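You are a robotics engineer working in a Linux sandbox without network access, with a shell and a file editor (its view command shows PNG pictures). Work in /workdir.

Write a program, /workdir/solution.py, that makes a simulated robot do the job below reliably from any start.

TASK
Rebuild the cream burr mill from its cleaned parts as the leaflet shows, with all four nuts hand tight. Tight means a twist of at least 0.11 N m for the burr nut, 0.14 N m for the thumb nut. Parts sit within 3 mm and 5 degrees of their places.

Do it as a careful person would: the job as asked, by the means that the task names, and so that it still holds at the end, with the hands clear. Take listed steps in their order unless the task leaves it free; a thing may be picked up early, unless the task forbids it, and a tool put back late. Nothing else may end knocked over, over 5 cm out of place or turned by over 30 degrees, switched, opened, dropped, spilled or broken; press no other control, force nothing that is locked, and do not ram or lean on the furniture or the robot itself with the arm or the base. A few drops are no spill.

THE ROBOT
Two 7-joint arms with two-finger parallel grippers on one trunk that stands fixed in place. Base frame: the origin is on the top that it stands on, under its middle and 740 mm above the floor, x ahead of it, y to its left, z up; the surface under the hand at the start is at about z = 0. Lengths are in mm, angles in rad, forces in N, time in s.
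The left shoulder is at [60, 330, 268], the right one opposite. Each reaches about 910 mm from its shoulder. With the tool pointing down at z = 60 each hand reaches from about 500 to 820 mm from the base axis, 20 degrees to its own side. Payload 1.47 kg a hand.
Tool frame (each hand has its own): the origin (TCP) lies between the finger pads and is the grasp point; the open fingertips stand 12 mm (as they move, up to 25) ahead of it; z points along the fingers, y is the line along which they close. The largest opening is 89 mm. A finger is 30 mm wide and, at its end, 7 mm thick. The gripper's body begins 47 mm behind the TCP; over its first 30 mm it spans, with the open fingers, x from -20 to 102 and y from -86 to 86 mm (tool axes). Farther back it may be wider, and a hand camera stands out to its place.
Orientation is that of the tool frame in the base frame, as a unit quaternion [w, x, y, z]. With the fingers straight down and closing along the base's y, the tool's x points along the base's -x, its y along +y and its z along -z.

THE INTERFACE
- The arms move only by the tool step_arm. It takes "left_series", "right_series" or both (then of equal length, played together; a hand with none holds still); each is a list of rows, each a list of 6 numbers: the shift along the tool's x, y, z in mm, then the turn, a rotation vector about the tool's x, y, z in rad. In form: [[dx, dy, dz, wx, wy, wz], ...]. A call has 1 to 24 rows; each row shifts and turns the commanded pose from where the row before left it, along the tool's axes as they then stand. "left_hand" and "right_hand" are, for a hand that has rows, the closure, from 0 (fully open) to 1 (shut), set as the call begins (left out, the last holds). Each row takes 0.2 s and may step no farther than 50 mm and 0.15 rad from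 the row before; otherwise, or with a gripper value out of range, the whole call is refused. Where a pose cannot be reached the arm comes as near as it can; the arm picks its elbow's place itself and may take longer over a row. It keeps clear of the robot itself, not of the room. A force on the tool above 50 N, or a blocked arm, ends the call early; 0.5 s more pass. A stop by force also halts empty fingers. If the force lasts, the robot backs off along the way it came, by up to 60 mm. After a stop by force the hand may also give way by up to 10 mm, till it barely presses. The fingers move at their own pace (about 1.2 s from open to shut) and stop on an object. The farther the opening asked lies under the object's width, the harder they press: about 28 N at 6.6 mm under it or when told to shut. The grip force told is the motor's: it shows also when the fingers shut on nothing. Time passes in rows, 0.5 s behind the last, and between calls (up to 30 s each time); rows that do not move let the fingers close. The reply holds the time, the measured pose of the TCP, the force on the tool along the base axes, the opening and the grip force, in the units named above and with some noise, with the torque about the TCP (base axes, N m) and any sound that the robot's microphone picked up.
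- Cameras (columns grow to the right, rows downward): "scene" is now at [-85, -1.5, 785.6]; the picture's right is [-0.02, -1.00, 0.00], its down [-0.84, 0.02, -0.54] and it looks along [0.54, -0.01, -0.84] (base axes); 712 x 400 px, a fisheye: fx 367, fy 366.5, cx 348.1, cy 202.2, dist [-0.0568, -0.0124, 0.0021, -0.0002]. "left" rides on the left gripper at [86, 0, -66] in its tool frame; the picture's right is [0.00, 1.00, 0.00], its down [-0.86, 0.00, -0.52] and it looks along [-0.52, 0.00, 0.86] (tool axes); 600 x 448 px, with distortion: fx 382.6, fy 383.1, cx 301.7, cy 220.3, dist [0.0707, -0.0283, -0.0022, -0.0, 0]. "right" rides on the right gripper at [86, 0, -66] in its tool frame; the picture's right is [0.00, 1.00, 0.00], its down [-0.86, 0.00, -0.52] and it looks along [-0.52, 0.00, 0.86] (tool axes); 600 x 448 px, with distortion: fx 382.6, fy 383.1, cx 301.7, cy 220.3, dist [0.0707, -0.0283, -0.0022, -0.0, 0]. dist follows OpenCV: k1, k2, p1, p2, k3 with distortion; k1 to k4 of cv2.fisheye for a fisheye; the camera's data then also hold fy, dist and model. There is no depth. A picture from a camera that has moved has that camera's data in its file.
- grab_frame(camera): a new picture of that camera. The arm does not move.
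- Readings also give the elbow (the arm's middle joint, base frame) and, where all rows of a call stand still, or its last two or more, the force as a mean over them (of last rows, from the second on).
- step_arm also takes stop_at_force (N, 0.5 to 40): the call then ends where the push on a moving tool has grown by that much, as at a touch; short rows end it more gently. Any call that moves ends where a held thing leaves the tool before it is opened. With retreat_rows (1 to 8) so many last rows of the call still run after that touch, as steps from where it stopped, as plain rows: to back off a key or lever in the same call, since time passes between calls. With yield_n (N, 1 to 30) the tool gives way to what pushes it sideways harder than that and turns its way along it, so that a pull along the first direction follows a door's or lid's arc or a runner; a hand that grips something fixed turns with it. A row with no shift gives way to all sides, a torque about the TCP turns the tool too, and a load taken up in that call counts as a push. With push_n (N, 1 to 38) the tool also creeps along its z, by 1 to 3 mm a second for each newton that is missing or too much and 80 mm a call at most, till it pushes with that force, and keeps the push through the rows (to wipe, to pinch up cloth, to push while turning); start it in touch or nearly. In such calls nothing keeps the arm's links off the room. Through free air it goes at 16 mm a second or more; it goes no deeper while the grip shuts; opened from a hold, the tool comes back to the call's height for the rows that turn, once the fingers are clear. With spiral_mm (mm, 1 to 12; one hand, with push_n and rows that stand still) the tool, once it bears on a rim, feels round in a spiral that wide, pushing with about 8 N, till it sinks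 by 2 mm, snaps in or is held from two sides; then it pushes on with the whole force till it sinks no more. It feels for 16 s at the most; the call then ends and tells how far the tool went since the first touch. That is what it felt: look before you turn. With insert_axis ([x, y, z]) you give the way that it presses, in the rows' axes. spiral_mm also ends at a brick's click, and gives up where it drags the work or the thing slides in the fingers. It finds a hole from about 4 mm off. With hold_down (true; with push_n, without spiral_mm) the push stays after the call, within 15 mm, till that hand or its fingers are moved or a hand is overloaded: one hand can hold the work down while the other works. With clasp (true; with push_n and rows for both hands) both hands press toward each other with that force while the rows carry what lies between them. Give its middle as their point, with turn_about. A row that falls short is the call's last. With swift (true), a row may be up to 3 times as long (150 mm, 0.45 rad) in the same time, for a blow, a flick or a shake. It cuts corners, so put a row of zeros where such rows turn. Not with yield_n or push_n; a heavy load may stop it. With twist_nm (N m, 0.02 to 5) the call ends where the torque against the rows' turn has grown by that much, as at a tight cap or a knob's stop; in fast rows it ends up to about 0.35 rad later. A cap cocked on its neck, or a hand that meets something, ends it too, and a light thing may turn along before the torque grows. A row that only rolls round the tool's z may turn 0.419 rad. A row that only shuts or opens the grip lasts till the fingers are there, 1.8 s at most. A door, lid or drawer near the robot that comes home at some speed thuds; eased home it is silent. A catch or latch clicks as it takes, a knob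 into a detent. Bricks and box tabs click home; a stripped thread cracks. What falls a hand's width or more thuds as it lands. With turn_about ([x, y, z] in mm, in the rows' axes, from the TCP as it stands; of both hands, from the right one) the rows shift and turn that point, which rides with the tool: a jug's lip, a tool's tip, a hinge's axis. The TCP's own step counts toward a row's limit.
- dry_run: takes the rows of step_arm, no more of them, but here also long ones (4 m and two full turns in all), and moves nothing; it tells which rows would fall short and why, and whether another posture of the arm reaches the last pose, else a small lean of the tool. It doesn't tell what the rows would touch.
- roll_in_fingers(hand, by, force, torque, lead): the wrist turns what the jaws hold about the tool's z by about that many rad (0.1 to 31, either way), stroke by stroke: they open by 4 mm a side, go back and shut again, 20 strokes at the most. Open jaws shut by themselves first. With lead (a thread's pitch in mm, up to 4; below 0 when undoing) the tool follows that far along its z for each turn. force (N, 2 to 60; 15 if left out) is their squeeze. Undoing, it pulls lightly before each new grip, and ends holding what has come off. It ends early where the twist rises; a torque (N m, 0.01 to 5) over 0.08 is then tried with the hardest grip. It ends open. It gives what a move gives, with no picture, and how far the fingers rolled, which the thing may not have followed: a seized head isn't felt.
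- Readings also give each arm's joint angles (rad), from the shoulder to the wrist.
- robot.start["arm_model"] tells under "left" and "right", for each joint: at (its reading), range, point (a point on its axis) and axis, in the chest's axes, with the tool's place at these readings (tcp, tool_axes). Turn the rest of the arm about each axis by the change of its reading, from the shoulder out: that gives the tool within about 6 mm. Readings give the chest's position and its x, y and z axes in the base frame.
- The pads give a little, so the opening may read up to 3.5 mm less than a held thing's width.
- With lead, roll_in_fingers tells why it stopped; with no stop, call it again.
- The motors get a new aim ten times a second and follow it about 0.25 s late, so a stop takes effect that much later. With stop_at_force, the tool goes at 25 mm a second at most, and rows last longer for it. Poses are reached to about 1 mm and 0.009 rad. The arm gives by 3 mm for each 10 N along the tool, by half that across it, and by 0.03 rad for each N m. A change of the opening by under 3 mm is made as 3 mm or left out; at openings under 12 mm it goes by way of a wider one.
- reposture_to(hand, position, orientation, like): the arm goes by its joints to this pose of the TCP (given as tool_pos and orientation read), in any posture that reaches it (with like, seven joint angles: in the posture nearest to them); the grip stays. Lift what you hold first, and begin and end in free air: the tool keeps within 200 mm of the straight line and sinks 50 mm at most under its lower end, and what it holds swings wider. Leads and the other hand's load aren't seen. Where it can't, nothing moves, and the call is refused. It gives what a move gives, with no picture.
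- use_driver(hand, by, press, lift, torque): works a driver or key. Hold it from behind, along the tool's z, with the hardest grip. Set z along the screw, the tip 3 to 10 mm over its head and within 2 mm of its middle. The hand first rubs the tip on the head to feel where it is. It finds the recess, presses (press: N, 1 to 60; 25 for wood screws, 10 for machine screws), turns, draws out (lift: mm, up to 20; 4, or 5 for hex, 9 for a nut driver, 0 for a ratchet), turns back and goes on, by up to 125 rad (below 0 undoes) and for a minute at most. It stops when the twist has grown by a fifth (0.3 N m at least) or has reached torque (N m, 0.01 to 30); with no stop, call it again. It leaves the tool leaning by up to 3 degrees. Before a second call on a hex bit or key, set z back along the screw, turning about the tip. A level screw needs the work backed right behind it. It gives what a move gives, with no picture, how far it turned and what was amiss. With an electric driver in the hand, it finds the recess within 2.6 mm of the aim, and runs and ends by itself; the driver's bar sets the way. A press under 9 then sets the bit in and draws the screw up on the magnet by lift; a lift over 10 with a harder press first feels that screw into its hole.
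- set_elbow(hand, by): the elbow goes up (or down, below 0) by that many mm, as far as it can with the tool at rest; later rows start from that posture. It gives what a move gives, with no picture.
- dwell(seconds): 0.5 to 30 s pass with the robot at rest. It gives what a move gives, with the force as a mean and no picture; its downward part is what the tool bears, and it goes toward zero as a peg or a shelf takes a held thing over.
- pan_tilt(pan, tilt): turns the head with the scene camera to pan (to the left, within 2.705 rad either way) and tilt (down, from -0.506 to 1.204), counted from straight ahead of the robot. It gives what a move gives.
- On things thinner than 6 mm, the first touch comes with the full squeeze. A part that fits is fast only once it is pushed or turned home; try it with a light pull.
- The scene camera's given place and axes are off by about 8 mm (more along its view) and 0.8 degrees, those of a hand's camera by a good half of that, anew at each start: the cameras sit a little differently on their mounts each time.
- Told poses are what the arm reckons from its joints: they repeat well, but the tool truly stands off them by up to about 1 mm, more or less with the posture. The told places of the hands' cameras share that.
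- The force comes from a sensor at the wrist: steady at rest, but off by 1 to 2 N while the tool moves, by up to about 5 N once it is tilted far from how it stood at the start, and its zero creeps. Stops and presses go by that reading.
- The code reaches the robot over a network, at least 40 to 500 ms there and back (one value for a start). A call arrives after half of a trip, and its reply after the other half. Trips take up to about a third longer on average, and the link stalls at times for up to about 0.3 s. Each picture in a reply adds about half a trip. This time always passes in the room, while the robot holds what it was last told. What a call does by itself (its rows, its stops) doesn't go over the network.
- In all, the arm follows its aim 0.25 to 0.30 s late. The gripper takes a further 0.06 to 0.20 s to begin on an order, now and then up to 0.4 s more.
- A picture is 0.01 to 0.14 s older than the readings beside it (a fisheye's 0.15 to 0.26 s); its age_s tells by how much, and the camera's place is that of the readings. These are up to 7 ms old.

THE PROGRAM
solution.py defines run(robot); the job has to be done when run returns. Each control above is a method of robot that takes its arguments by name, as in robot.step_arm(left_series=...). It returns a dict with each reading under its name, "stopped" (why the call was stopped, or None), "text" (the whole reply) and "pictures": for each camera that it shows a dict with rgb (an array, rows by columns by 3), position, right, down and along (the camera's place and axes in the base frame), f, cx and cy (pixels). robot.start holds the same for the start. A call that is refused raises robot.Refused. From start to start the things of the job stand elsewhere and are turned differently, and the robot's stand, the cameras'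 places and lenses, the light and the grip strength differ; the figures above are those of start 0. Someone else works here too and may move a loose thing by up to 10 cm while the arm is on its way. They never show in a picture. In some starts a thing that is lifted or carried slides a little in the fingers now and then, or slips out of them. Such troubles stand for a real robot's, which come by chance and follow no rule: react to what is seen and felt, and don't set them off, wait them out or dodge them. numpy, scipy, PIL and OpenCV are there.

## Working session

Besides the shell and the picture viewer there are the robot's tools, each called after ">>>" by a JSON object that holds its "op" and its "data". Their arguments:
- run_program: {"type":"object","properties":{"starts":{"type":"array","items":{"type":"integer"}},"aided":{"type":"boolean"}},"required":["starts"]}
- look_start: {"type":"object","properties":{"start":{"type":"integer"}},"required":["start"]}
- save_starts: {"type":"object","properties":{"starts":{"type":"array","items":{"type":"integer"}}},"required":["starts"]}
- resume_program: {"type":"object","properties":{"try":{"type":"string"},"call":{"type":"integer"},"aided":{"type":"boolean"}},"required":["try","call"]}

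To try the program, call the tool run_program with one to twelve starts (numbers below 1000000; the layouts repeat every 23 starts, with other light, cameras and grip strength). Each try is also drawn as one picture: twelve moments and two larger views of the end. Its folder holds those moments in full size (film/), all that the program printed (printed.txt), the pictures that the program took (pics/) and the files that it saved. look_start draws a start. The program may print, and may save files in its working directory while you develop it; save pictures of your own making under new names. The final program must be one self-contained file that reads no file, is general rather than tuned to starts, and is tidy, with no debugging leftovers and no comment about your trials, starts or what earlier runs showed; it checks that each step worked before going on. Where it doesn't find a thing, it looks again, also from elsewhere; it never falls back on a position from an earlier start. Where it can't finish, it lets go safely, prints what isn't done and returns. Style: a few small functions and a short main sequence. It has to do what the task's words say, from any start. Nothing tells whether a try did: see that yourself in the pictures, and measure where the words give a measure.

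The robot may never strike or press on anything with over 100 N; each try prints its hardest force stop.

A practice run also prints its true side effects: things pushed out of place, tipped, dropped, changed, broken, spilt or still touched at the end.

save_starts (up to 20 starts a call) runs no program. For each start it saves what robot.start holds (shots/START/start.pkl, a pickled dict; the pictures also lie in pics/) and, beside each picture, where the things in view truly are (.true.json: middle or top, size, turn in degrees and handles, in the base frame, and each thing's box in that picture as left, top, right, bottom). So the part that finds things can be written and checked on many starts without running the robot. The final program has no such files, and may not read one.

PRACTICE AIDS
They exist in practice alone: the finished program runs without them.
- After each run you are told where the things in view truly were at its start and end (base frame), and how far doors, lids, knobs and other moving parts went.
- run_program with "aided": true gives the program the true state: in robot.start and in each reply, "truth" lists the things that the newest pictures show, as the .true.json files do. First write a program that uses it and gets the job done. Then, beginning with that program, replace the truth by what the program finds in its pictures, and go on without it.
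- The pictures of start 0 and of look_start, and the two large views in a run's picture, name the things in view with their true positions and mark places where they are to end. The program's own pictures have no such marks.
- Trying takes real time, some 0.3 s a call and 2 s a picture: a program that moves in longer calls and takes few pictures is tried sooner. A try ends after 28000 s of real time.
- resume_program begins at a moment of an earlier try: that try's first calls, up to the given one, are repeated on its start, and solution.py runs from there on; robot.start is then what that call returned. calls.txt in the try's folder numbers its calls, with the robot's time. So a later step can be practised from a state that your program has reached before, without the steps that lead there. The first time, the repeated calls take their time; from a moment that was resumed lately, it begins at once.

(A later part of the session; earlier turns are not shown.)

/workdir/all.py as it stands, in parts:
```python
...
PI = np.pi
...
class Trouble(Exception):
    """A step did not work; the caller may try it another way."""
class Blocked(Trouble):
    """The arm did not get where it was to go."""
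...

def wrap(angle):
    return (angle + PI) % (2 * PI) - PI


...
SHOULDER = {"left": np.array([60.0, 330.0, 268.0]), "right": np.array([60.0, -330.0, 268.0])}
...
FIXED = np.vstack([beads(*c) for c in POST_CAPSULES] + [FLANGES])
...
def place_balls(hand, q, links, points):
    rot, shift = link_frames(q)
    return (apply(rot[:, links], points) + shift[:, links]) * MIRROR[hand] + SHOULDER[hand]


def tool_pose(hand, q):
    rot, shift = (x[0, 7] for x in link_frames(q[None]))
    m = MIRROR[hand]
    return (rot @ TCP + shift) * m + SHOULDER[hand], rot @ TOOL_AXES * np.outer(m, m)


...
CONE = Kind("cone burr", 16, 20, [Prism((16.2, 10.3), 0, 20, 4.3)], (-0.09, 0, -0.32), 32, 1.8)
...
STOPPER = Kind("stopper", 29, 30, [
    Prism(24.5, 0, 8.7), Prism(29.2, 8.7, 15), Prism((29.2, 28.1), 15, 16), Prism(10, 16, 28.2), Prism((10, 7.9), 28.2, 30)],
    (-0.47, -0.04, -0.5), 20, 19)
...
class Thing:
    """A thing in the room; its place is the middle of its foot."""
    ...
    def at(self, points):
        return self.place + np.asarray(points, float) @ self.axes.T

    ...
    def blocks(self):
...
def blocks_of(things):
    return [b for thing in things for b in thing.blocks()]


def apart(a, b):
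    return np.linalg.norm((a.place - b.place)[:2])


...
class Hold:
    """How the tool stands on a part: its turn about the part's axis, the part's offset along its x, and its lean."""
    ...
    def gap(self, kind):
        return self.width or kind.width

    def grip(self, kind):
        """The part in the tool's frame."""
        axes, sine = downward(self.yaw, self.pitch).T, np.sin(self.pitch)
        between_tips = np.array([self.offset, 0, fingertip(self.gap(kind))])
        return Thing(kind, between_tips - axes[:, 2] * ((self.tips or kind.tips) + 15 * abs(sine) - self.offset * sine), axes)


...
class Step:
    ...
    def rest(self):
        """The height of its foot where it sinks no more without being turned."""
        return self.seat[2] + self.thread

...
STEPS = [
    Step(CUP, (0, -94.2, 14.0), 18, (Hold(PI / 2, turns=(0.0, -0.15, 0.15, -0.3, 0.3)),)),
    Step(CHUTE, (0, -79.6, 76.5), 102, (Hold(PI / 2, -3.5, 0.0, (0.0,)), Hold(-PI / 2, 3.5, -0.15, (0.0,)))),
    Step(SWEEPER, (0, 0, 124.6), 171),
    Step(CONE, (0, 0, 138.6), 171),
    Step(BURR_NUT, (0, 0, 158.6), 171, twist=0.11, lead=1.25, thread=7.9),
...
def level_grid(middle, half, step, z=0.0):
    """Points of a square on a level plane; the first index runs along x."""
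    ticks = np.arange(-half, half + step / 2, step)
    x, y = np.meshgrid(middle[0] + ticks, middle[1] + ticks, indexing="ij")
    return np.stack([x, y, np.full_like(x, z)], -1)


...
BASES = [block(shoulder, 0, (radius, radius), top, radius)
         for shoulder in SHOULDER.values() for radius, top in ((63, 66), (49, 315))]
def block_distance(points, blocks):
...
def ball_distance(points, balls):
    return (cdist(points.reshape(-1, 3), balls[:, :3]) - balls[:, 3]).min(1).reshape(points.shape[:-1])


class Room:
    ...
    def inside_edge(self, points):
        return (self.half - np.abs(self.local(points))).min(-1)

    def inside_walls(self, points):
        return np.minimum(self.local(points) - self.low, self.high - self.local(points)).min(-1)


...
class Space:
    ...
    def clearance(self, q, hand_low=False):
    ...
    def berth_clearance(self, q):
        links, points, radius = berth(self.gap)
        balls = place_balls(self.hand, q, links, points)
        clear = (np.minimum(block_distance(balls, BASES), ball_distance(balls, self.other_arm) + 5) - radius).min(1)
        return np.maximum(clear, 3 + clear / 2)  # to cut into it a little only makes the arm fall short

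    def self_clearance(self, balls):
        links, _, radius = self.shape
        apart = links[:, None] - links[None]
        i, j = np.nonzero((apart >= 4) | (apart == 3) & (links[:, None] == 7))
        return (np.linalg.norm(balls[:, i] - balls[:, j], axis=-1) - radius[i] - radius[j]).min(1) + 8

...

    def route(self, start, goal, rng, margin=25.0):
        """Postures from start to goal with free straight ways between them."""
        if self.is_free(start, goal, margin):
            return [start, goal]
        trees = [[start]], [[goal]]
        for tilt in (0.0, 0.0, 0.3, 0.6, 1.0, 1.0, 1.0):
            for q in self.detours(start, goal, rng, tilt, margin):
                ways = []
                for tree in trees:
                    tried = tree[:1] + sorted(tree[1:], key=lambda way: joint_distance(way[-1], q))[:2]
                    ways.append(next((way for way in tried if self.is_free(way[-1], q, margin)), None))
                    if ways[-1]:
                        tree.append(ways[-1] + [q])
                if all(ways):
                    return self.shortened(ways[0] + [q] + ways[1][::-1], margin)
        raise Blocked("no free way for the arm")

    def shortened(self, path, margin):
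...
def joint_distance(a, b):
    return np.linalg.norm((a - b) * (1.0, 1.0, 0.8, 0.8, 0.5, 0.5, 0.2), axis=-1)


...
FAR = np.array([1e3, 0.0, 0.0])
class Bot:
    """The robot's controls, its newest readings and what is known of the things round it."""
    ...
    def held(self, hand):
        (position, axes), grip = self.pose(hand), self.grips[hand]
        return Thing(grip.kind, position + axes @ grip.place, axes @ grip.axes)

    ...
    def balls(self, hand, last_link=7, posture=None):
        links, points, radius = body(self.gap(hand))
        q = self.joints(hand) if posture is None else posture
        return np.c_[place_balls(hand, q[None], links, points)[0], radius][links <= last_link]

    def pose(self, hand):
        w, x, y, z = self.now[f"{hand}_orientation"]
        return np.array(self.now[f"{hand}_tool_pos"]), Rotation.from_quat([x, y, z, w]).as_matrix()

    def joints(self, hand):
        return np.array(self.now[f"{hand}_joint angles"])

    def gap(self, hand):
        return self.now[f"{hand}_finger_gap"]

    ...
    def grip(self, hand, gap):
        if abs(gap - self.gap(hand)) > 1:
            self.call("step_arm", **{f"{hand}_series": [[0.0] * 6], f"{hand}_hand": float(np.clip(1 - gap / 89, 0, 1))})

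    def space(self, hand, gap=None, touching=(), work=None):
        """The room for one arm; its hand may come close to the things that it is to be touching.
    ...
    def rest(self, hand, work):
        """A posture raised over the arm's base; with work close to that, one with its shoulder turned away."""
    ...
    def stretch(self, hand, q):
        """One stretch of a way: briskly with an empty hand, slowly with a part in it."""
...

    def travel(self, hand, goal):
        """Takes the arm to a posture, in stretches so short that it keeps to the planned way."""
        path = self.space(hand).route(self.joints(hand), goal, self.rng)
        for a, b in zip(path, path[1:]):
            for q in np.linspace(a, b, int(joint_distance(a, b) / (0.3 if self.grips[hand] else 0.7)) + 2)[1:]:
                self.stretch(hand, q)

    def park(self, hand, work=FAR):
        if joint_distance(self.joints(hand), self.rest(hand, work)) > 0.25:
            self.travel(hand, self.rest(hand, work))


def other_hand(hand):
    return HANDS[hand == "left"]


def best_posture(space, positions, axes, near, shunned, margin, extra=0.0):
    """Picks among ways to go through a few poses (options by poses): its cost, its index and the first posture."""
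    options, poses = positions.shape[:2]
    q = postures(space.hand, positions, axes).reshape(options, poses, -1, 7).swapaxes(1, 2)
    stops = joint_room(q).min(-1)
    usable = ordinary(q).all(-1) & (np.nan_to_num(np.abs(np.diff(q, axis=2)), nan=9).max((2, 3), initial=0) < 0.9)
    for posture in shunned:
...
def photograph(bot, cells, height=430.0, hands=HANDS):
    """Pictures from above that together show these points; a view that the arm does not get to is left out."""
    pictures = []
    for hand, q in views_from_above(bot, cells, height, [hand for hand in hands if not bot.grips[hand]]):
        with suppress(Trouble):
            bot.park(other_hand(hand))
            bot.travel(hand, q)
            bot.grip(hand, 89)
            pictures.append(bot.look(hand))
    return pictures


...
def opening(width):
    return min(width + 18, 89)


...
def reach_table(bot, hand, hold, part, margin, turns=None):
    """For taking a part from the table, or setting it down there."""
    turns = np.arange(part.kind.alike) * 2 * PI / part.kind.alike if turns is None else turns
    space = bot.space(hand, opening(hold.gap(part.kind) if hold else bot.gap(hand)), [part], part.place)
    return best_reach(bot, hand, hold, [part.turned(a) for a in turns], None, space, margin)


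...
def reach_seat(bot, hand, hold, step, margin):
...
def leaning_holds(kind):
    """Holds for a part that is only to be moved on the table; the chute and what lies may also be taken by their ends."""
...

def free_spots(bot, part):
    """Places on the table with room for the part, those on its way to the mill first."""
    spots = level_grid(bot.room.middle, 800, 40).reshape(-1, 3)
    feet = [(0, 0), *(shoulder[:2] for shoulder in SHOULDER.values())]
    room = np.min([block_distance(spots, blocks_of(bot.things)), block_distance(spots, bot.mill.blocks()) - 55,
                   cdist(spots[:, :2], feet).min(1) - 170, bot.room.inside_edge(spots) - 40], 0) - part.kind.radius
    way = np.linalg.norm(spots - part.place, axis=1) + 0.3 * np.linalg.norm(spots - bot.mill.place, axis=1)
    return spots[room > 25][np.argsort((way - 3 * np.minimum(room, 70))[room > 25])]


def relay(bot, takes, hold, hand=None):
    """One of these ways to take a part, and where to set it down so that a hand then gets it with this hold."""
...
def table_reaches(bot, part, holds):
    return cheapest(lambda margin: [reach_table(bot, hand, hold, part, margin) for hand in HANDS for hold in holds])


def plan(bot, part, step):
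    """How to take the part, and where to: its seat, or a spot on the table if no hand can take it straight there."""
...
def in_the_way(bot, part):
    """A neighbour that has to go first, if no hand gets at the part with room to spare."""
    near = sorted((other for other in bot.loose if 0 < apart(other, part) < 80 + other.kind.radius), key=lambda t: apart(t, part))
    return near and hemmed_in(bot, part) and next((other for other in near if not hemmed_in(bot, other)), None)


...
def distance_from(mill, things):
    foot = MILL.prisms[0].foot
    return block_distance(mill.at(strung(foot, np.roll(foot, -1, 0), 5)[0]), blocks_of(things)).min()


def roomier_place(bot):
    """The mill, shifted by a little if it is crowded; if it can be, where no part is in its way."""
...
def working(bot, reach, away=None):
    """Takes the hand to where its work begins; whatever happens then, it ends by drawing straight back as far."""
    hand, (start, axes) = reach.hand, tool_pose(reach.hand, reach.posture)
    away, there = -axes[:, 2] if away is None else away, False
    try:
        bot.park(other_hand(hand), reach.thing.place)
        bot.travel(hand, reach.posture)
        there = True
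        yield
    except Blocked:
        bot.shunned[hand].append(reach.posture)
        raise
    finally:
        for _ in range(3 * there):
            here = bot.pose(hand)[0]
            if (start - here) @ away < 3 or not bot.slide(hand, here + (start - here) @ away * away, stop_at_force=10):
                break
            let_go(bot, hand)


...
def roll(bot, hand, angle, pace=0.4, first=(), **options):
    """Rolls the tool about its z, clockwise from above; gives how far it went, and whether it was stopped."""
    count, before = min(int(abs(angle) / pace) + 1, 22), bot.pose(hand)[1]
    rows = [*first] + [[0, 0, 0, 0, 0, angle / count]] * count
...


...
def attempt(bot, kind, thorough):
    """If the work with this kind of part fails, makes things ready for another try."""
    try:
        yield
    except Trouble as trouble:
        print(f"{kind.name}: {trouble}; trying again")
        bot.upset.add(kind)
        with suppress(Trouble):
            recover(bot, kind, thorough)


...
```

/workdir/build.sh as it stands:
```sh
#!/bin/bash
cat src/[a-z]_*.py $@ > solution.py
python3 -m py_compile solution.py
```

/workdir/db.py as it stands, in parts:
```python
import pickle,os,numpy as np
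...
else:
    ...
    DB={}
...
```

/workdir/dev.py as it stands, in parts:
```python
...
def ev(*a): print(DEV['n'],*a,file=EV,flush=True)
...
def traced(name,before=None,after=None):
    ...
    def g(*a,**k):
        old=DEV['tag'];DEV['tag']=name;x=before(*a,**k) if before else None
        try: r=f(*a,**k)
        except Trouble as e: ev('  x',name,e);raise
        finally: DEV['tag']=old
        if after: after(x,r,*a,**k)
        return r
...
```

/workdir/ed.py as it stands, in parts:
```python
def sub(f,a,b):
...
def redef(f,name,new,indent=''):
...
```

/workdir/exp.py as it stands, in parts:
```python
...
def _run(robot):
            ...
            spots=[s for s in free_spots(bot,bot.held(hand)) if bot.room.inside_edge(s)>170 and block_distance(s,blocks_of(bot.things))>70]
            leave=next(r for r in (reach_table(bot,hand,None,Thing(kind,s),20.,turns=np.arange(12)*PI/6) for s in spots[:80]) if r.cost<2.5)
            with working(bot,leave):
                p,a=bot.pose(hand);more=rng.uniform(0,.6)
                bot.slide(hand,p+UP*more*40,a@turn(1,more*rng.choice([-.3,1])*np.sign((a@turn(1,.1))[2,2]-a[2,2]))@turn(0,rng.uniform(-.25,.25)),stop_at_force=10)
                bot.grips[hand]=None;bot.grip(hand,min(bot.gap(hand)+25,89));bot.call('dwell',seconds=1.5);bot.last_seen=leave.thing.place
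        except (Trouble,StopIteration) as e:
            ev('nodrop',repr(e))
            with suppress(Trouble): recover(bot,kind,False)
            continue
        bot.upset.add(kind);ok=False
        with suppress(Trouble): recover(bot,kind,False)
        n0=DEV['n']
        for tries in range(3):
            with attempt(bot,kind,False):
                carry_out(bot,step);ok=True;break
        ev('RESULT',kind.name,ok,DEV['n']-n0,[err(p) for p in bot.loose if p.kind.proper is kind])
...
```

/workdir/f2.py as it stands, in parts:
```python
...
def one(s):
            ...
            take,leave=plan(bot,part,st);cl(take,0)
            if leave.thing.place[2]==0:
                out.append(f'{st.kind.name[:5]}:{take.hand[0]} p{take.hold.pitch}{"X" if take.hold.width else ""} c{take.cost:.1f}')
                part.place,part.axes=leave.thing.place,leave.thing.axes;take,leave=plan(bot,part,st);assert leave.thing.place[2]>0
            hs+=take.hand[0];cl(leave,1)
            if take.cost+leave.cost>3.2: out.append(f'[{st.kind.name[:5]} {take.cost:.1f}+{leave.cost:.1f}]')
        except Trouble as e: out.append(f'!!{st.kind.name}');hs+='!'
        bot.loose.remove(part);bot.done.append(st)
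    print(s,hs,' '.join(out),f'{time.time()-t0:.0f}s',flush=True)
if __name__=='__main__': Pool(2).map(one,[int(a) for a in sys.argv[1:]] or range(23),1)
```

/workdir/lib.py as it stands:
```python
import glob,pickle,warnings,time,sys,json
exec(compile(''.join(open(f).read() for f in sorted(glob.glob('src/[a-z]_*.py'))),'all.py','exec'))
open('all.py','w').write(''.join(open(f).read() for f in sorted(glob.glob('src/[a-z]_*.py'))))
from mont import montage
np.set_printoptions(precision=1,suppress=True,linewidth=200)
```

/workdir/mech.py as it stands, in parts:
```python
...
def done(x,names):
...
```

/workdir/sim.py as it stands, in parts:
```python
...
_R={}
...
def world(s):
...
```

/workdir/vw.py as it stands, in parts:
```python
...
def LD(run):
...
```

```bash
cd /workdir; grep -n "no free way" runs/04[012]*/ev.txt | cut -c1-100 | head -20; sed -n '/^16[0-9] /p' runs/042_start8/log.txt | cut -c1-220 | tail -4; sed -n '/^75[4-9] /p' runs/042_start15/log.txt | cut -c1-220; grep -B6 -m1 "no free way" runs/042_start15/ev.txt | cut -c1-120; grep -B6 -m1 "no free way" runs/042_start8/ev.txt | cut -c1-120
```

```text
runs/040_start1/ev.txt:59:229   x take no free way for the arm
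runs/040_start1/ev.txt:60:229   x carry_out no free way for the arm
runs/040_start1/ev.txt:68:241   x fit no free way for the arm
runs/040_start1/ev.txt:69:241   x carry_out no free way for the arm
runs/040_start1/ev.txt:70:241   x set_down no free way for the arm
runs/040_start1/ev.txt:71:241   x put_aside no free way for the arm
runs/042_start15/ev.txt:224:757   x fit no free way for the arm
runs/042_start15/ev.txt:225:757   x carry_out no free way for the arm
runs/042_start15/ev.txt:226:757   x set_down no free way for the arm
runs/042_start15/ev.txt:227:757   x put_aside no free way for the arm
runs/042_start8/ev.txt:51:169   x set_down no free way for the arm
runs/042_start8/ev.txt:52:169   x carry_out no free way for the arm
runs/042_start8/ev.txt:53:169   x set_down no free way for the arm
runs/042_start8/ev.txt:54:169   x put_aside no free way for the arm
166 grab_frame {'camera': 'right'} 
167 358.2 step_arm {'right_series': (1, [0.0, 0.0, 0.0, 0.0, 0.0, 0.0]), 'right_hand': 0.7415730337078652} [-38.9 148.5  29. ] F [-0.1  0.3  0.2] Tz -0.01 gap 31.4 26.8 q [1.4, 0.61, 0.44, 1.83, -0.3, 1.07, 0.16] 
168 grab_frame {'camera': 'right'} 
169 362.7 step_arm {'right_series': (4, [-0.07, 0.23, -69.7, 0.0, 0.0, 0.0]), 'stop_at_force': 10} [-43.5 168.4  95.7] F [-0.1  0.2 -0.8] Tz 0.0 gap 31.4 27.7 q [1.39, 0.56, 0.47, 1.7, -0.26, 1.25, 0.13] 
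754 grab_frame {'camera': 'left'} 
755 1520.5 step_arm {'left_series': (1, [0.0, 0.0, 0.0, 0.0, 0.0, 0.0]), 'left_hand': 0.8764044943820225} [ -28.6 -159.4   42. ] F [-1.1  0.7 -1.6] Tz -0.02 gap 19.9 20.4 q [1.56, 0.39, 0.2, 2.13, -0.13, 0.63, 0.01] 
756 grab_frame {'camera': 'left'} 
757 1525.0 step_arm {'left_series': (4, [0.0, 0.0, -70.99, 0.0, 0.0, 0.0]), 'stop_at_force': 10} [ -27.9 -159.8  113.7] F [-1.3  0.7 -1.5] Tz -0.03 gap 19.9 21.0 q [1.52, 0.24, 0.23, 2.09, -0.08, 0.81, -0.03] 
758 1555.2 step_arm {'left_series': (5, [-31.82, 4.48, -32.49, 0.02, -0.18, -0.39])} [ -29.7 -130.2  147.9] F [-0.8  1.  -1.2] Tz -0.03 gap 11.3 0.1 q [1.56, 0.22, 0.22, 1.99, -0.04, 1.11, 0.34] stopped in row 5 (left ha
759 1558.4 step_arm {'left_series': (5, [-10.63, -71.26, -14.25, -0.01, 0.07, -0.12])} [  38.6 -110.6  167.1] F [-1.4  0.3 -0.9] Tz -0.04 gap 11.3 0.0 q [1.47, 0.05, 0.16, 2.15, -0.04, 1.04, 0.32] 
735  take left pitch 0.0 cost 1.4 [ -29.5 -159.2]
747   spot 1.9 e(0.6,-0.8,0.0) 0.51/1.00 c0.82
750   spot 0.5 e(0.9,-0.4,0.0) 0.47/0.90 c0.57
754   spot 0.3 e(0.6,-0.2,-0.0) 0.37/0.72 c0.50
756   spot 0.3 e(0.2,0.2,-0.0) 0.39/0.64 c0.55
757  took 19.9 21.0 [ 0.4  0.1 -1. ]
757   x fit no free way for the arm
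152  take right pitch 0.3 cost 0.8 [-39. 149.]
160   spot 0.8 e(-0.3,-1.5,-0.0) 0.52/1.00 c0.89
163   spot 0.6 e(0.2,-1.8,-0.0) 0.46/1.00 c0.83
166   spot 0.2 e(0.0,-1.9,-0.0) 0.47/1.00 c0.78
168   spot 0.1 e(0.0,-1.0,-0.0) 0.51/0.85 c0.70
169  took 31.4 27.7 [-0.1 -0.1  0.3]
169   x set_down no free way for the arm
```

```bash
cd /workdir; cat > q38.py <<'EOF'
from vw import *
def terms(sp,q):
    links,points,radius=sp.shape;balls=place_balls(sp.hand,q,links,points);k=links>=2;out=balls[:,k];r=radius[k];L=links[k]
    return {k:v.round().astype(int) for k,v in dict(wall=(sp.room.inside_walls(out)-r).min(1),oth=(ball_distance(out,sp.other_arm)-5-r).min(1),fix=(ball_distance(out,FIXED)-r).min(1),blk=(block_distance(out,sp.blocks)-r).min(1),
      wr=(np.where(np.isin(L,(5,6)),block_distance(out,BASES)-20,1e3)-r).min(1),edge=(np.where(L>2,np.maximum(sp.room.inside_edge(out)+90,out[...,2]-300),1e3)-r).min(1),unk=(np.where((L==2),1e3,out[...,2]-45)-r).min(1),self=sp.self_clearance(balls),berth=sp.berth_clearance(q)).items() if v.min()<45}
for run,n,h,q,kind,si in (('042_start8',168,'right',[1.39,0.56,0.47,1.7,-0.26,1.25,0.13],CONE,3),('042_start15',756,'left',[1.52,0.24,0.23,2.09,-0.08,0.81,-0.03],STOPPER,14)):
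    b,p=at(LD(run),n);q=np.array(q);b.now[h+'_joint angles']=q;b.grips[h]=Hold(0,8*(kind is CONE),0.3*(kind is CONE)).grip(kind)
    sp=b.space(h);print(run,terms(sp,q[None]),b.joints(other_hand(h)))
    goal=b.rest(h,FAR) if kind is CONE else reach_seat(b,h,Hold(),STEPS[si],6).posture
    for mg in (25,15,8,3):
        ok=0;t0=time.time()
        for s in range(5):
            try: path=sp.route(q,goal,np.random.default_rng(s),mg);ok+=1
            except Blocked: pass
        print(mg,ok,f'{(time.time()-t0)/5:.1f}s',len(path) if ok else '', min(sp.clearance(np.linspace(a,c,20)).min() for a,c in zip(path,path[1:])).round() if ok else '')
    print(terms(sp,np.linspace(q,goal,12)))
EOF
python3 q38.py
```

```text
042_start8 {'wr': array([43]), 'unk': array([13]), 'berth': array([36])} [ 2.2 -0.5 -0.   1.1 -0.   0.6  0. ]
25 5 2.0s 5 13.0
15 5 0.6s 4 13.0
8 5 0.4s 4 13.0
3 5 0.4s 3 3.0
{'oth': array([ 60,  -1, -31, -15,  -5,  21,   6,  -4,  30,  72, 135, 191]), 'wr': array([ 43,  18,  33,  99, 178, 261, 346, 386, 395, 404, 414, 421]), 'unk': array([ 13,  75, 150, 234, 328, 395, 397, 397, 396, 393, 388, 382]), 'berth': array([ 36,  -4, -11, -12,   0,  19,   5,  -1,  31,  68, 120, 186])}
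042_start15 {'fix': array([17]), 'unk': array([11]), 'berth': array([42])} [-2.1 -0.5 -0.   1.1 -0.1  0.6  0. ]
25 5 1.5s 4 10.0
15 5 0.6s 4 10.0
8 5 0.5s 6 10.0
3 5 0.4s 4 3.0
{'oth': array([ 57,  18, -13, -20, -20,  -8,  14,  41,  71,  99, 121, 146]), 'fix': array([ 17,  39,  63,  90, 117, 145, 172, 194, 195, 196, 196, 195]), 'blk': array([209, 183, 160, 142, 114,  89,  71,  58,  38,   5,  -7,  10]), 'wr': array([ 78,  55,  40,  36,  44,  64,  91, 123, 157, 194, 231, 269]), 'unk': array([ 11,  26,  41,  57,  73,  89, 106, 123, 140, 157, 175, 192]), 'berth': array([ 42,   4,  -8,  -9,  -6,   1,   8,  27,  55,  85, 116, 146])}
```

```bash
cd /workdir; cat > q39.py <<'EOF'
exec(open('q38.py').read().split('for run,n')[0])
for run,n,h,q,kind,si in (('042_start8',168,'right',[1.39,0.56,0.47,1.7,-0.26,1.25,0.13],CONE,3),('042_start15',756,'left',[1.52,0.24,0.23,2.09,-0.08,0.81,-0.03],STOPPER,14)):
    b,p=at(LD(run),n);q=np.array(q);b.now[h+'_joint angles']=q;b.grips[h]=Hold(0,8*(kind is CONE),0.3*(kind is CONE)).grip(kind)
    o=other_hand(h);sp=b.space(o);q=b.joints(o);goal=b.rest(o,FAR)
    for mg in (25,15,8,3):
        ok=0;t0=time.time()
        for s in range(3):
            try: path=sp.route(q,goal,np.random.default_rng(s),mg);ok+=1
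            except Blocked: pass
        print(mg,ok,f'{(time.time()-t0)/3:.1f}s',len(path) if ok else '', min(sp.clearance(np.linspace(a,c,20)).min() for a,c in zip(path,path[1:])).round() if ok else '')
    print(terms(sp,np.linspace(q,goal,12)))
EOF
python3 q39.py; sed -n '/^22[5-9] /p;/^24[01] /p' runs/040_start1/log.txt | cut -c1-220;  sed -n 52,70p runs/040_start1/ev.txt | cut -c1-100
```

```text
25 0 3.8s  
15 0 4.5s  
8 0 5.2s  
3 0 5.8s  
{'oth': array([ 62,  49,  37,  24,  12,   2,  -6, -12, -19, -25, -27, -24])}
25 0 6.4s  
15 0 7.8s  
8 3 0.2s 4 9.0
3 3 0.0s 2 3.0
{'oth': array([64, 53, 45, 38, 35, 36, 17,  5,  4, 13, 10, 15])}
225 379.4 reposture_to {'hand': 'right'} [  30.8   81.3 1005.4] F [-0.2 -0.1  0.4] Tz 0.03 gap 25.5 0.0 q [0.44, -0.28, 0.01, 1.09, 0.05, 0.43, -0.04] 
226 381.0 reposture_to {'hand': 'right'} [ 409.2 -366.3 1011.2] F [-0.1  0.1  0.4] Tz 0.01 gap 25.5 0.1 q [-0.1, -0.32, -0.0, 1.09, 0.01, 0.48, -0.0] 
227 383.2 reposture_to {'hand': 'right'} [ 316.8 -533.8 1016.5] F [0.  0.2 0.1] Tz 0.01 gap 25.5 0.1 q [-0.66, -0.36, -0.01, 1.09, -0.01, 0.52, 0.0] 
228 384.7 reposture_to {'hand': 'right'} [ 157.5 -614.5 1020.5] F [0.7 0.2 0.4] Tz -0.07 gap 25.5 0.1 q [-1.2, -0.41, -0.02, 1.1, -0.03, 0.56, 0.01] 
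229 386.2 reposture_to {'hand': 'right'} [  -5.5 -597.5 1024. ] F [ 0.1 -0.1  0.3] Tz 0.0 gap 25.5 0.0 q [-1.76, -0.45, -0.02, 1.11, -0.04, 0.59, 0.02] 
240 grab_frame {'camera': 'left'} 
241 419.2 step_arm {'left_series': (4, [-0.14, 0.14, -69.95, 0.0, 0.0, 0.0]), 'stop_at_force': 10} [ -89.1 -184.6   95.6] F [-1.   0.3 -0.7] Tz 0.01 gap 31.2 22.6 q [1.1, 0.54, 0.84, 1.92, -0.51, 0.91, -0.95] 
213   mill [-1.3 -0.9  0. ] e(-1.4,-0.2,0.0) y0.6 0.50/0.58 seat [0. 0. 0.]
216   grip [0. 0. 0.] t0 e(-1.1,-0.4,0.3) 0.39/0.73
216   mill [ 0.1 -0.1  0. ] e(-1.3,-0.3,0.0) y0.6 0.55/0.57 seat [0. 0. 0.]
219   lower [  0.4  -0.1 124.9] F [-0.9  0.5  0.9]
222   seat sweep [-0.   0.1 -0.3] t1 0.52/1.00 0.51/1.00 true e(-1.0,0.5,-0.4)
222 STEP 3 cone burr t=373 real=474
222  take left pitch 0.0 cost 1.8 [ -90.9 -184.2]
229   x take no free way for the arm
229   x carry_out no free way for the arm
229 STEP 3 cone burr t=386 real=508
229  take left pitch 0.0 cost 2.2 [ -90.9 -184.2]
233   spot 2.0 e(1.0,0.7,0.0) 0.46/1.00 c0.91
235   spot 0.3 e(1.2,0.4,0.0) 0.44/1.00 c0.85
238   spot 0.1 e(1.2,0.6,0.0) 0.41/1.00 c0.73
240   spot 0.2 e(1.0,-0.4,0.0) 0.47/0.78 c0.54
241  took 31.2 22.6 [ 0.1 -0.   0. ]
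241   x fit no free way for the arm
241   x carry_out no free way for the arm
241   x set_down no free way for the arm
```

```bash
cd /workdir; cat > ed13.py <<'EOF'
from ed import *
sub('e','''    def route(self, start, goal, rng, margin=25.0):
        """Postures from start to goal with free straight ways between them."""
''','''    def route(self, start, goal, rng, margin):
        """Postures from start to goal with free straight ways between them, if there are such."""
''')
sub('e','''        raise Blocked("no free way for the arm")
''','''        return []
''')
redef('f','travel','''
    def travel(self, hand, goal, margin):
        """Takes the arm to a posture, in stretches so short that it keeps to the planned way; tells if there was one."""
        space, there = self.space(hand), self.balls(hand, posture=goal)
        if (ball_distance(there[:, :3], space.other_arm) < there[:, 3]).any():
            return False
        path = space.route(self.joints(hand), goal, self.rng, margin)
        for a, b in zip(path, path[1:]):
            for q in np.linspace(a, b, int(joint_distance(a, b) / (0.3 if self.grips[hand] else 0.7)) + 2)[1:]:
                self.stretch(hand, q)
        return bool(path)
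''','    ')
redef('f','park','''
    def go(self, hand, goal, work=FAR):
        """Parks the other arm and takes this one to a posture, in the order in which there is a way for both."""
        other = other_hand(hand)
        rest = self.rest(other, work)
        moves = [(other, rest)] * (joint_distance(self.joints(other), rest) > 0.25) + [(hand, goal)]
        for margin in (25.0, 25.0, 10.0, 10.0):
            moves = [(arm, q) for arm, q in moves if not self.travel(arm, q, margin)]
        if moves:
            raise Blocked("no free way for the arm")
'''.replace('[(other, rest)] * (joint_distance(self.joints(other), rest) > 0.25) + [(hand, goal)]','[(other, rest), (hand, goal)] if joint_distance(self.joints(other), rest) > 0.25 else [(hand, goal)]'),'    ')
sub('k','''        bot.park(other_hand(hand), reach.thing.place)
        bot.travel(hand, reach.posture)
''','''        bot.go(hand, reach.posture, reach.thing.place)
''')
sub('h','''            bot.park(other_hand(hand))
            bot.travel(hand, q)
''','''            bot.go(hand, q)
''')
sub('l','''        with suppress(Trouble):
            bot.park(hand)
''','''    with suppress(Trouble):
        bot.go("left", bot.rest("left", FAR))
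''')
EOF
python3 ed13.py && ./build.sh dev.py && grep -n "park\|\.travel\|route(" src/*.py dev.py exp.py; cat t4.py | head -30
```

```text
src/e_room.py:110:    def route(self, start, goal, rng, margin):
src/f_bot.py:108:        With a point to work at, the other arm is taken to be parked for that.
src/f_bot.py:156:        path = space.route(self.joints(hand), goal, self.rng, margin)
src/f_bot.py:168:            moves = [(arm, q) for arm, q in moves if not self.travel(arm, q, margin)]
from lib import *
class Fake:
    class Refused(Exception): pass
    def __init__(s,k):
        s.start=pickle.load(open(f'shots/{k}/start.pkl','rb'));s.n=0
    def reposture_to(s,hand,position,orientation,like):
        s.n+=1;return {'stopped':None,hand+'_tool_pos':position,hand+'_orientation':orientation,hand+'_joint angles':like}
if __name__=='__main__':
  for k in range(12):
    bot=Bot(Fake(k));bot.room=Room([Picture(p,np.zeros(6)) for n,p,_ in pickle.load(open(f'runs/010_start{k}/pics.pkl','rb'))])
    bot.look=lambda c:None
    t=time.time()
    print(k,[bot.space(h).clearance(bot.joints(h)[None]) for h in HANDS],end=' ')
    try: print(len(photograph(bot,table_cells(bot.room))),bot.robot.n,round(time.time()-t,1))
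    except Trouble as e: print(e)
```

```bash
cd /workdir; cat > f3.py <<'EOF'
from sim import *
from multiprocessing import Pool
def setq(b,h,q):
    p,ax=tool_pose(h,q);b.now[h+'_joint angles']=q;b.now[h+'_tool_pos']=p;b.now[h+'_orientation']=np.roll(Rotation.from_matrix(ax).as_quat(),1);b.n+=1
Bot.stretch=setq
_t=Bot.travel
def travel(b,h,q,m):
    r=_t(b,h,q,m)
    if not r: b.out.append(f'({b.tag} {h[0]} fail {m:.0f})')
    return r
Bot.travel=travel
def one(s):
    bot=world(s);out=bot.out=[];t0=time.time();bot.n=0
    if len(bot.loose)!=15: return
    def pick(part,r):
        bot.tag='take '+part.kind.name[:5];bot.now[r.hand+'_finger_gap']=min(bot.gap(r.hand),opening(r.hold.gap(part.kind)));bot.go(r.hand,r.posture,r.thing.place);bot.loose.remove(part);bot.grips[r.hand]=r.hold.grip(part.kind);bot.now[r.hand+'_finger_gap']=r.hold.gap(part.kind)
    def put(r):
        bot.tag='put '+r.thing.kind.name[:5];bot.go(r.hand,r.posture,r.thing.place);bot.grips[r.hand]=None;bot.now[r.hand+'_finger_gap']=bot.gap(r.hand)+8
        if r.thing.place[2]==0: bot.loose.append(r.thing)
    def aside(p):
        r=table_reaches(bot,p,leaning_holds(p.kind))[0];pick(p,r)
        for spot in free_spots(bot,bot.held(r.hand))[:60]:
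            leave=reach_table(bot,r.hand,None,Thing(p.kind,spot),14.0,turns=np.arange(12)*PI/6)
            if leave.cost<2.5: return put(leave)
        raise Trouble('no spot')
    try:
        m=roomier_place(bot)
        if m is not bot.mill:
            for p in list(bot.loose):
                if distance_from(m,[p])<20: aside(p)
            bot.mill=replace(m,place=bot.mill.place+0.8*(m.place-bot.mill.place))
        for st in STEPS:
            while True:
                part=min((p for p in bot.loose if p.kind is st.kind),key=lambda p:apart(p,bot.mill))
                if nb:=in_the_way(bot,part): aside(nb);continue
                a,b=plan(bot,part,st);pick(part,a);put(b)
                if b.thing.place[2]>0: break
            bot.done.append(st)
        bot.tag='end';bot.go('left',bot.rest('left',FAR))
    except Trouble as e: out.append(f'!! {bot.tag} {e}')
    print(s,bot.n,' '.join(out),f'{time.time()-t0:.0f}s',flush=True)
if __name__=='__main__': Pool(2).map(one,[int(a) for a in sys.argv[1:]] or range(23),1)
EOF
timeout 570 python3 f3.py 2>&1 | sort -n
```

```text
0 190 (put cone  r fail 25) 38s
1 220 (put cone  r fail 25) (put cone  l fail 25) (put cone  r fail 25) 80s
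2 147  13s
3 161  14s
4 157  15s
5 237 (put bean  r fail 25) 62s
6 187  15s
7 151  15s
8 44 (take cone  r fail 25) (put cone  l fail 25) (put cone  l fail 25) (put cone  l fail 10) (put cone  l fail 10) !! put cone  no free way for the arm 62s
9 236  22s
10 141  12s
11 162 (put bean  l fail 25) 22s
12 155  13s
13 130  14s
14 159  12s
15 171 (take stopp l fail 25) (put stopp r fail 25) 43s
16 160  15s
17 151  13s
18 192  19s
19 137  12s
20 172  18s
21 136  11s
22 213  17s
```

```bash
cd /workdir; cat > q40.py <<'EOF'
from f3 import *
import f3
exec(open('q38.py').read().split('for run,n')[0].split('\n',1)[1])
_g=Bot.go
def go(b,h,q,work=FAR):
    o=other_hand(h)
    if 'cone' in b.tag: print(b.tag,h,work,'from',b.joints(h),'to',q,'other',b.joints(o),'->',b.rest(o,work))
    try: _g(b,h,q,work)
    except Blocked:
        print(terms(b.space(o),np.linspace(b.joints(o),b.rest(o,work),14)));raise
Bot.go=go
one(8)
EOF
python3 q40.py
```

```text
take cone  right [-38. 151.   0.] from [ 1.2  0.5  0.   1.3 -0.   1.3  2. ] to [ 1.7  0.5  0.1  1.7 -0.   1.2  0.1] other [ 1.7 -0.5  0.   1.1  0.   0.6  0. ] -> [ 2.2 -0.5  0.   1.1  0.   0.6  0. ]
put cone  right [-137.5  232.5    0. ] from [ 1.7  0.5  0.1  1.7 -0.   1.2  0.1] to [ 1.3  0.5  0.6  1.9 -0.   0.7  2.1] other [ 2.2 -0.5  0.   1.1  0.   0.6  0. ] -> [-1.1 -0.5  0.   1.1  0.   0.6  0. ]
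{'oth': array([ 69,  51,  34,  20,   7,   1,  -5, -14, -16, -10,   3,  17,  23,  22])}
8 44 (take cone  r fail 25) (put cone  l fail 25) (put cone  l fail 25) (put cone  l fail 10) (put cone  l fail 10) !! put cone  no free way for the arm 61s
```

```bash
cd /workdir; cat > ed14.py <<'EOF'
from ed import *
sub('f','def travel(self, hand, goal, margin):','def travel(self, hand, goal):')
sub('f','''        path = space.route(self.joints(hand), goal, self.rng, margin)
''','''        path = space.route(self.joints(hand), goal, self.rng, 25.0) or space.route(self.joints(hand), goal, self.rng, 12.0)
''')
redef('f','go','''
    def park(self, hand, work=FAR):
        rest = self.rest(hand, work)
        return joint_distance(self.joints(hand), rest) < 0.25 or self.travel(hand, rest)

    def go(self, hand, goal, work=FAR):
        """Parks the other arm and takes this one to a posture; where it is in the other's way, this one moves first."""
        other = other_hand(hand)
        if not self.park(other, work):
            if self.travel(hand, goal) and self.park(other, work):
                return
            self.park(hand)
        if not (self.park(other, work) and self.travel(hand, goal)):
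            raise Blocked("no free way for the arm")
''','    ')
redef('j','free_spots','''
def free_spots(bot, part):
    """Places on the table with room for the part: first those on its way to the mill, and well in front of the robot."""
    spots = level_grid(bot.room.middle, 800, 40).reshape(-1, 3)
    to_robot = cdist(spots[:, :2], [(0, 0), *(shoulder[:2] for shoulder in SHOULDER.values())]).min(1)
    room = np.min([block_distance(spots, blocks_of(bot.things)), block_distance(spots, bot.mill.blocks()) - 55,
                   to_robot - 170, bot.room.inside_edge(spots) - 40], 0) - part.kind.radius
    way = np.linalg.norm(spots - part.place, axis=1) + 0.3 * np.linalg.norm(spots - bot.mill.place, axis=1)
    way += 3 * np.maximum(120 - spots[:, 0], 0) + 2 * np.maximum(280 - to_robot, 0) - 3 * np.minimum(room, 70)
    return spots[room > 25][np.argsort(way[room > 25])]
''')
sub('f3.py','def travel(b,h,q,m):\n    r=_t(b,h,q,m)','def travel(b,h,q):\n    r=_t(b,h,q);m=0')
EOF
python3 ed14.py && ./build.sh dev.py && timeout 570 python3 f3.py 2>&1 | sort -n
```

```text
0 205 (put cone  r fail 0) 41s
1 216  45s
2 147  14s
3 161  14s
4 157  15s
5 240  59s
6 184  16s
7 151  16s
8 237 (put cone  l fail 0) 43s
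9 236  23s
10 141  12s
11 161  25s
12 155  14s
13 129  14s
14 159  13s
15 162 (put stopp l fail 0) !! put stopp no free way for the arm 62s
16 159  15s
17 151  12s
18 192  17s
19 137  12s
20 174  16s
21 136  10s
22 213  15s
```

```bash
cd /workdir; cat > q40.py <<'EOF'
from f3 import *
import f3
exec(open('q38.py').read().split('for run,n')[0].split('\n',1)[1])
_t2=Bot.travel
def tv(b,h,q):
    a=b.joints(h);r=_t2(b,h,q)
    if 'stopp' in b.tag:
        print(b.tag,h,a,q,r,b.joints(other_hand(h)),tool_pose(h,a)[0],tool_pose(h,q)[0])
        if not r: print(terms(b.space(h),np.linspace(a,q,14)))
    return r
Bot.travel=tv
one(15)
EOF
python3 q40.py
```

```text
take stopp right [ 0.7 -0.4  0.   2.3  0.   1.2  0.1] [-2.1 -0.5  0.   1.1  0.   0.6  0. ] True [ 1.  -0.5  0.   1.1  0.   0.6  0. ] [ 337.3 -116.3  271.9] [ -86.3 -563.7 1024.2]
take stopp left [ 1.  -0.5  0.   1.1  0.   0.6  0. ] [ 1.5  0.2  0.2  2.1 -0.1  0.8 -0. ] True [-2.1 -0.5  0.   1.1  0.   0.6  0. ] [ 211.3   99.6 1024.2] [ -29. -160.  113.]
put stopp right [-2.1 -0.5  0.   1.1  0.   0.6  0. ] [ 0.7 -0.5  0.   1.1  0.   0.6  0. ] True [ 1.5  0.2  0.2  2.1 -0.1  0.8 -0. ] [ -86.3 -563.7 1024.2] [ 269.4 -150.8 1024.2]
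put stopp left [ 1.5  0.2  0.2  2.1 -0.1  0.8 -0. ] [ 1.   0.2  0.   1.6 -0.   1.3  0. ] False [ 0.7 -0.5  0.   1.1  0.   0.6  0. ] [ -29. -160.  113.] [ 337.3 -116.3  297.6]
{'oth': array([ 18,  -7, -29, -25, -16,   4,  35,  71, 106, 134, 164, 195, 226, 258]), 'fix': array([ 15,  33,  54,  76,  99, 122, 146, 170, 189, 195, 196, 196, 196, 195]), 'blk': array([217, 193, 172, 154, 139, 113,  91,  74,  66,  46,  25,  -1,  -5,  10]), 'wr': array([ 81,  61,  45,  36,  37,  46,  64,  87, 114, 144, 175, 207, 239, 272]), 'unk': array([  7,  20,  33,  47,  60,  74,  89, 103, 118, 132, 147, 162, 177, 192]), 'berth': array([  6,  -3,  -8, -12, -10,  -3,  20,  55,  86, 108, 132, 159, 188, 218])}
15 162 (put stopp l fail 0) !! put stopp no free way for the arm 61s
```

```bash
cd /workdir; cat > ed15.py <<'EOF'
from ed import *
redef('f','go','''
    def go(self, hand, goal, work=FAR):
        """Parks the other arm and takes this one to a posture; from beside the other's base this one moves first."""
        other = other_hand(hand)
        if np.hypot(*(self.pose(hand)[0] - SHOULDER[other])[:2]) < 300 and self.travel(hand, goal) and self.park(other, work):
            return
        if not self.park(other, work):
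            self.park(hand)
        if not (self.park(other, work) and self.travel(hand, goal)):
            raise Blocked("no free way for the arm")
''','    ')
EOF
python3 ed15.py && ./build.sh dev.py && timeout 570 python3 f3.py 2>&1 | sort -n | tr '\n' ';'
```

```text
0 203  24s;1 221  43s;2 150  12s;3 158  13s;4 153  14s;5 237  39s;6 184  14s;7 149  14s;8 234  36s;9 239  21s;10 138  11s;11 164  17s;12 153  14s;13 136  14s;14 158  11s;15 172  29s;16 161  16s;17 153  13s;18 186  19s;19 138  12s;20 174  17s;21 134  10s;22 221  17s;
```

```bash
cd /workdir; cat > ed16.py <<'EOF'
from ed import *
sub('a','''def wrap(angle):''','''FAILURES = (Trouble, ValueError, IndexError)  # the last two where a picture gives nothing to reckon with


def wrap(angle):''')
sub('l','''    except Trouble as trouble:
        print(f"{kind.name}: {trouble}; trying again")
        bot.upset.add(kind)
        with suppress(Trouble):''','''    except FAILURES as trouble:
        print(f"{kind.name}: {trouble}; trying again")
        bot.upset.add(kind)
        with suppress(*FAILURES):''')
sub('l','''    except Trouble as trouble:
        print(trouble)''','''    except FAILURES as trouble:
        print(trouble)''')
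sub('dev.py','''        except Trouble as e: ev('  x',name,e);raise
''','''        except Trouble as e: ev('  x',name,e);raise
        except Exception as e: ev('  x CRASH',name,traceback.format_exc()[-500:]);raise
''')
EOF
python3 ed16.py && ./build.sh dev.py && rm -rf /tmp/src_043 && cp -r src /tmp/src_043
```

```text
(no output)
```

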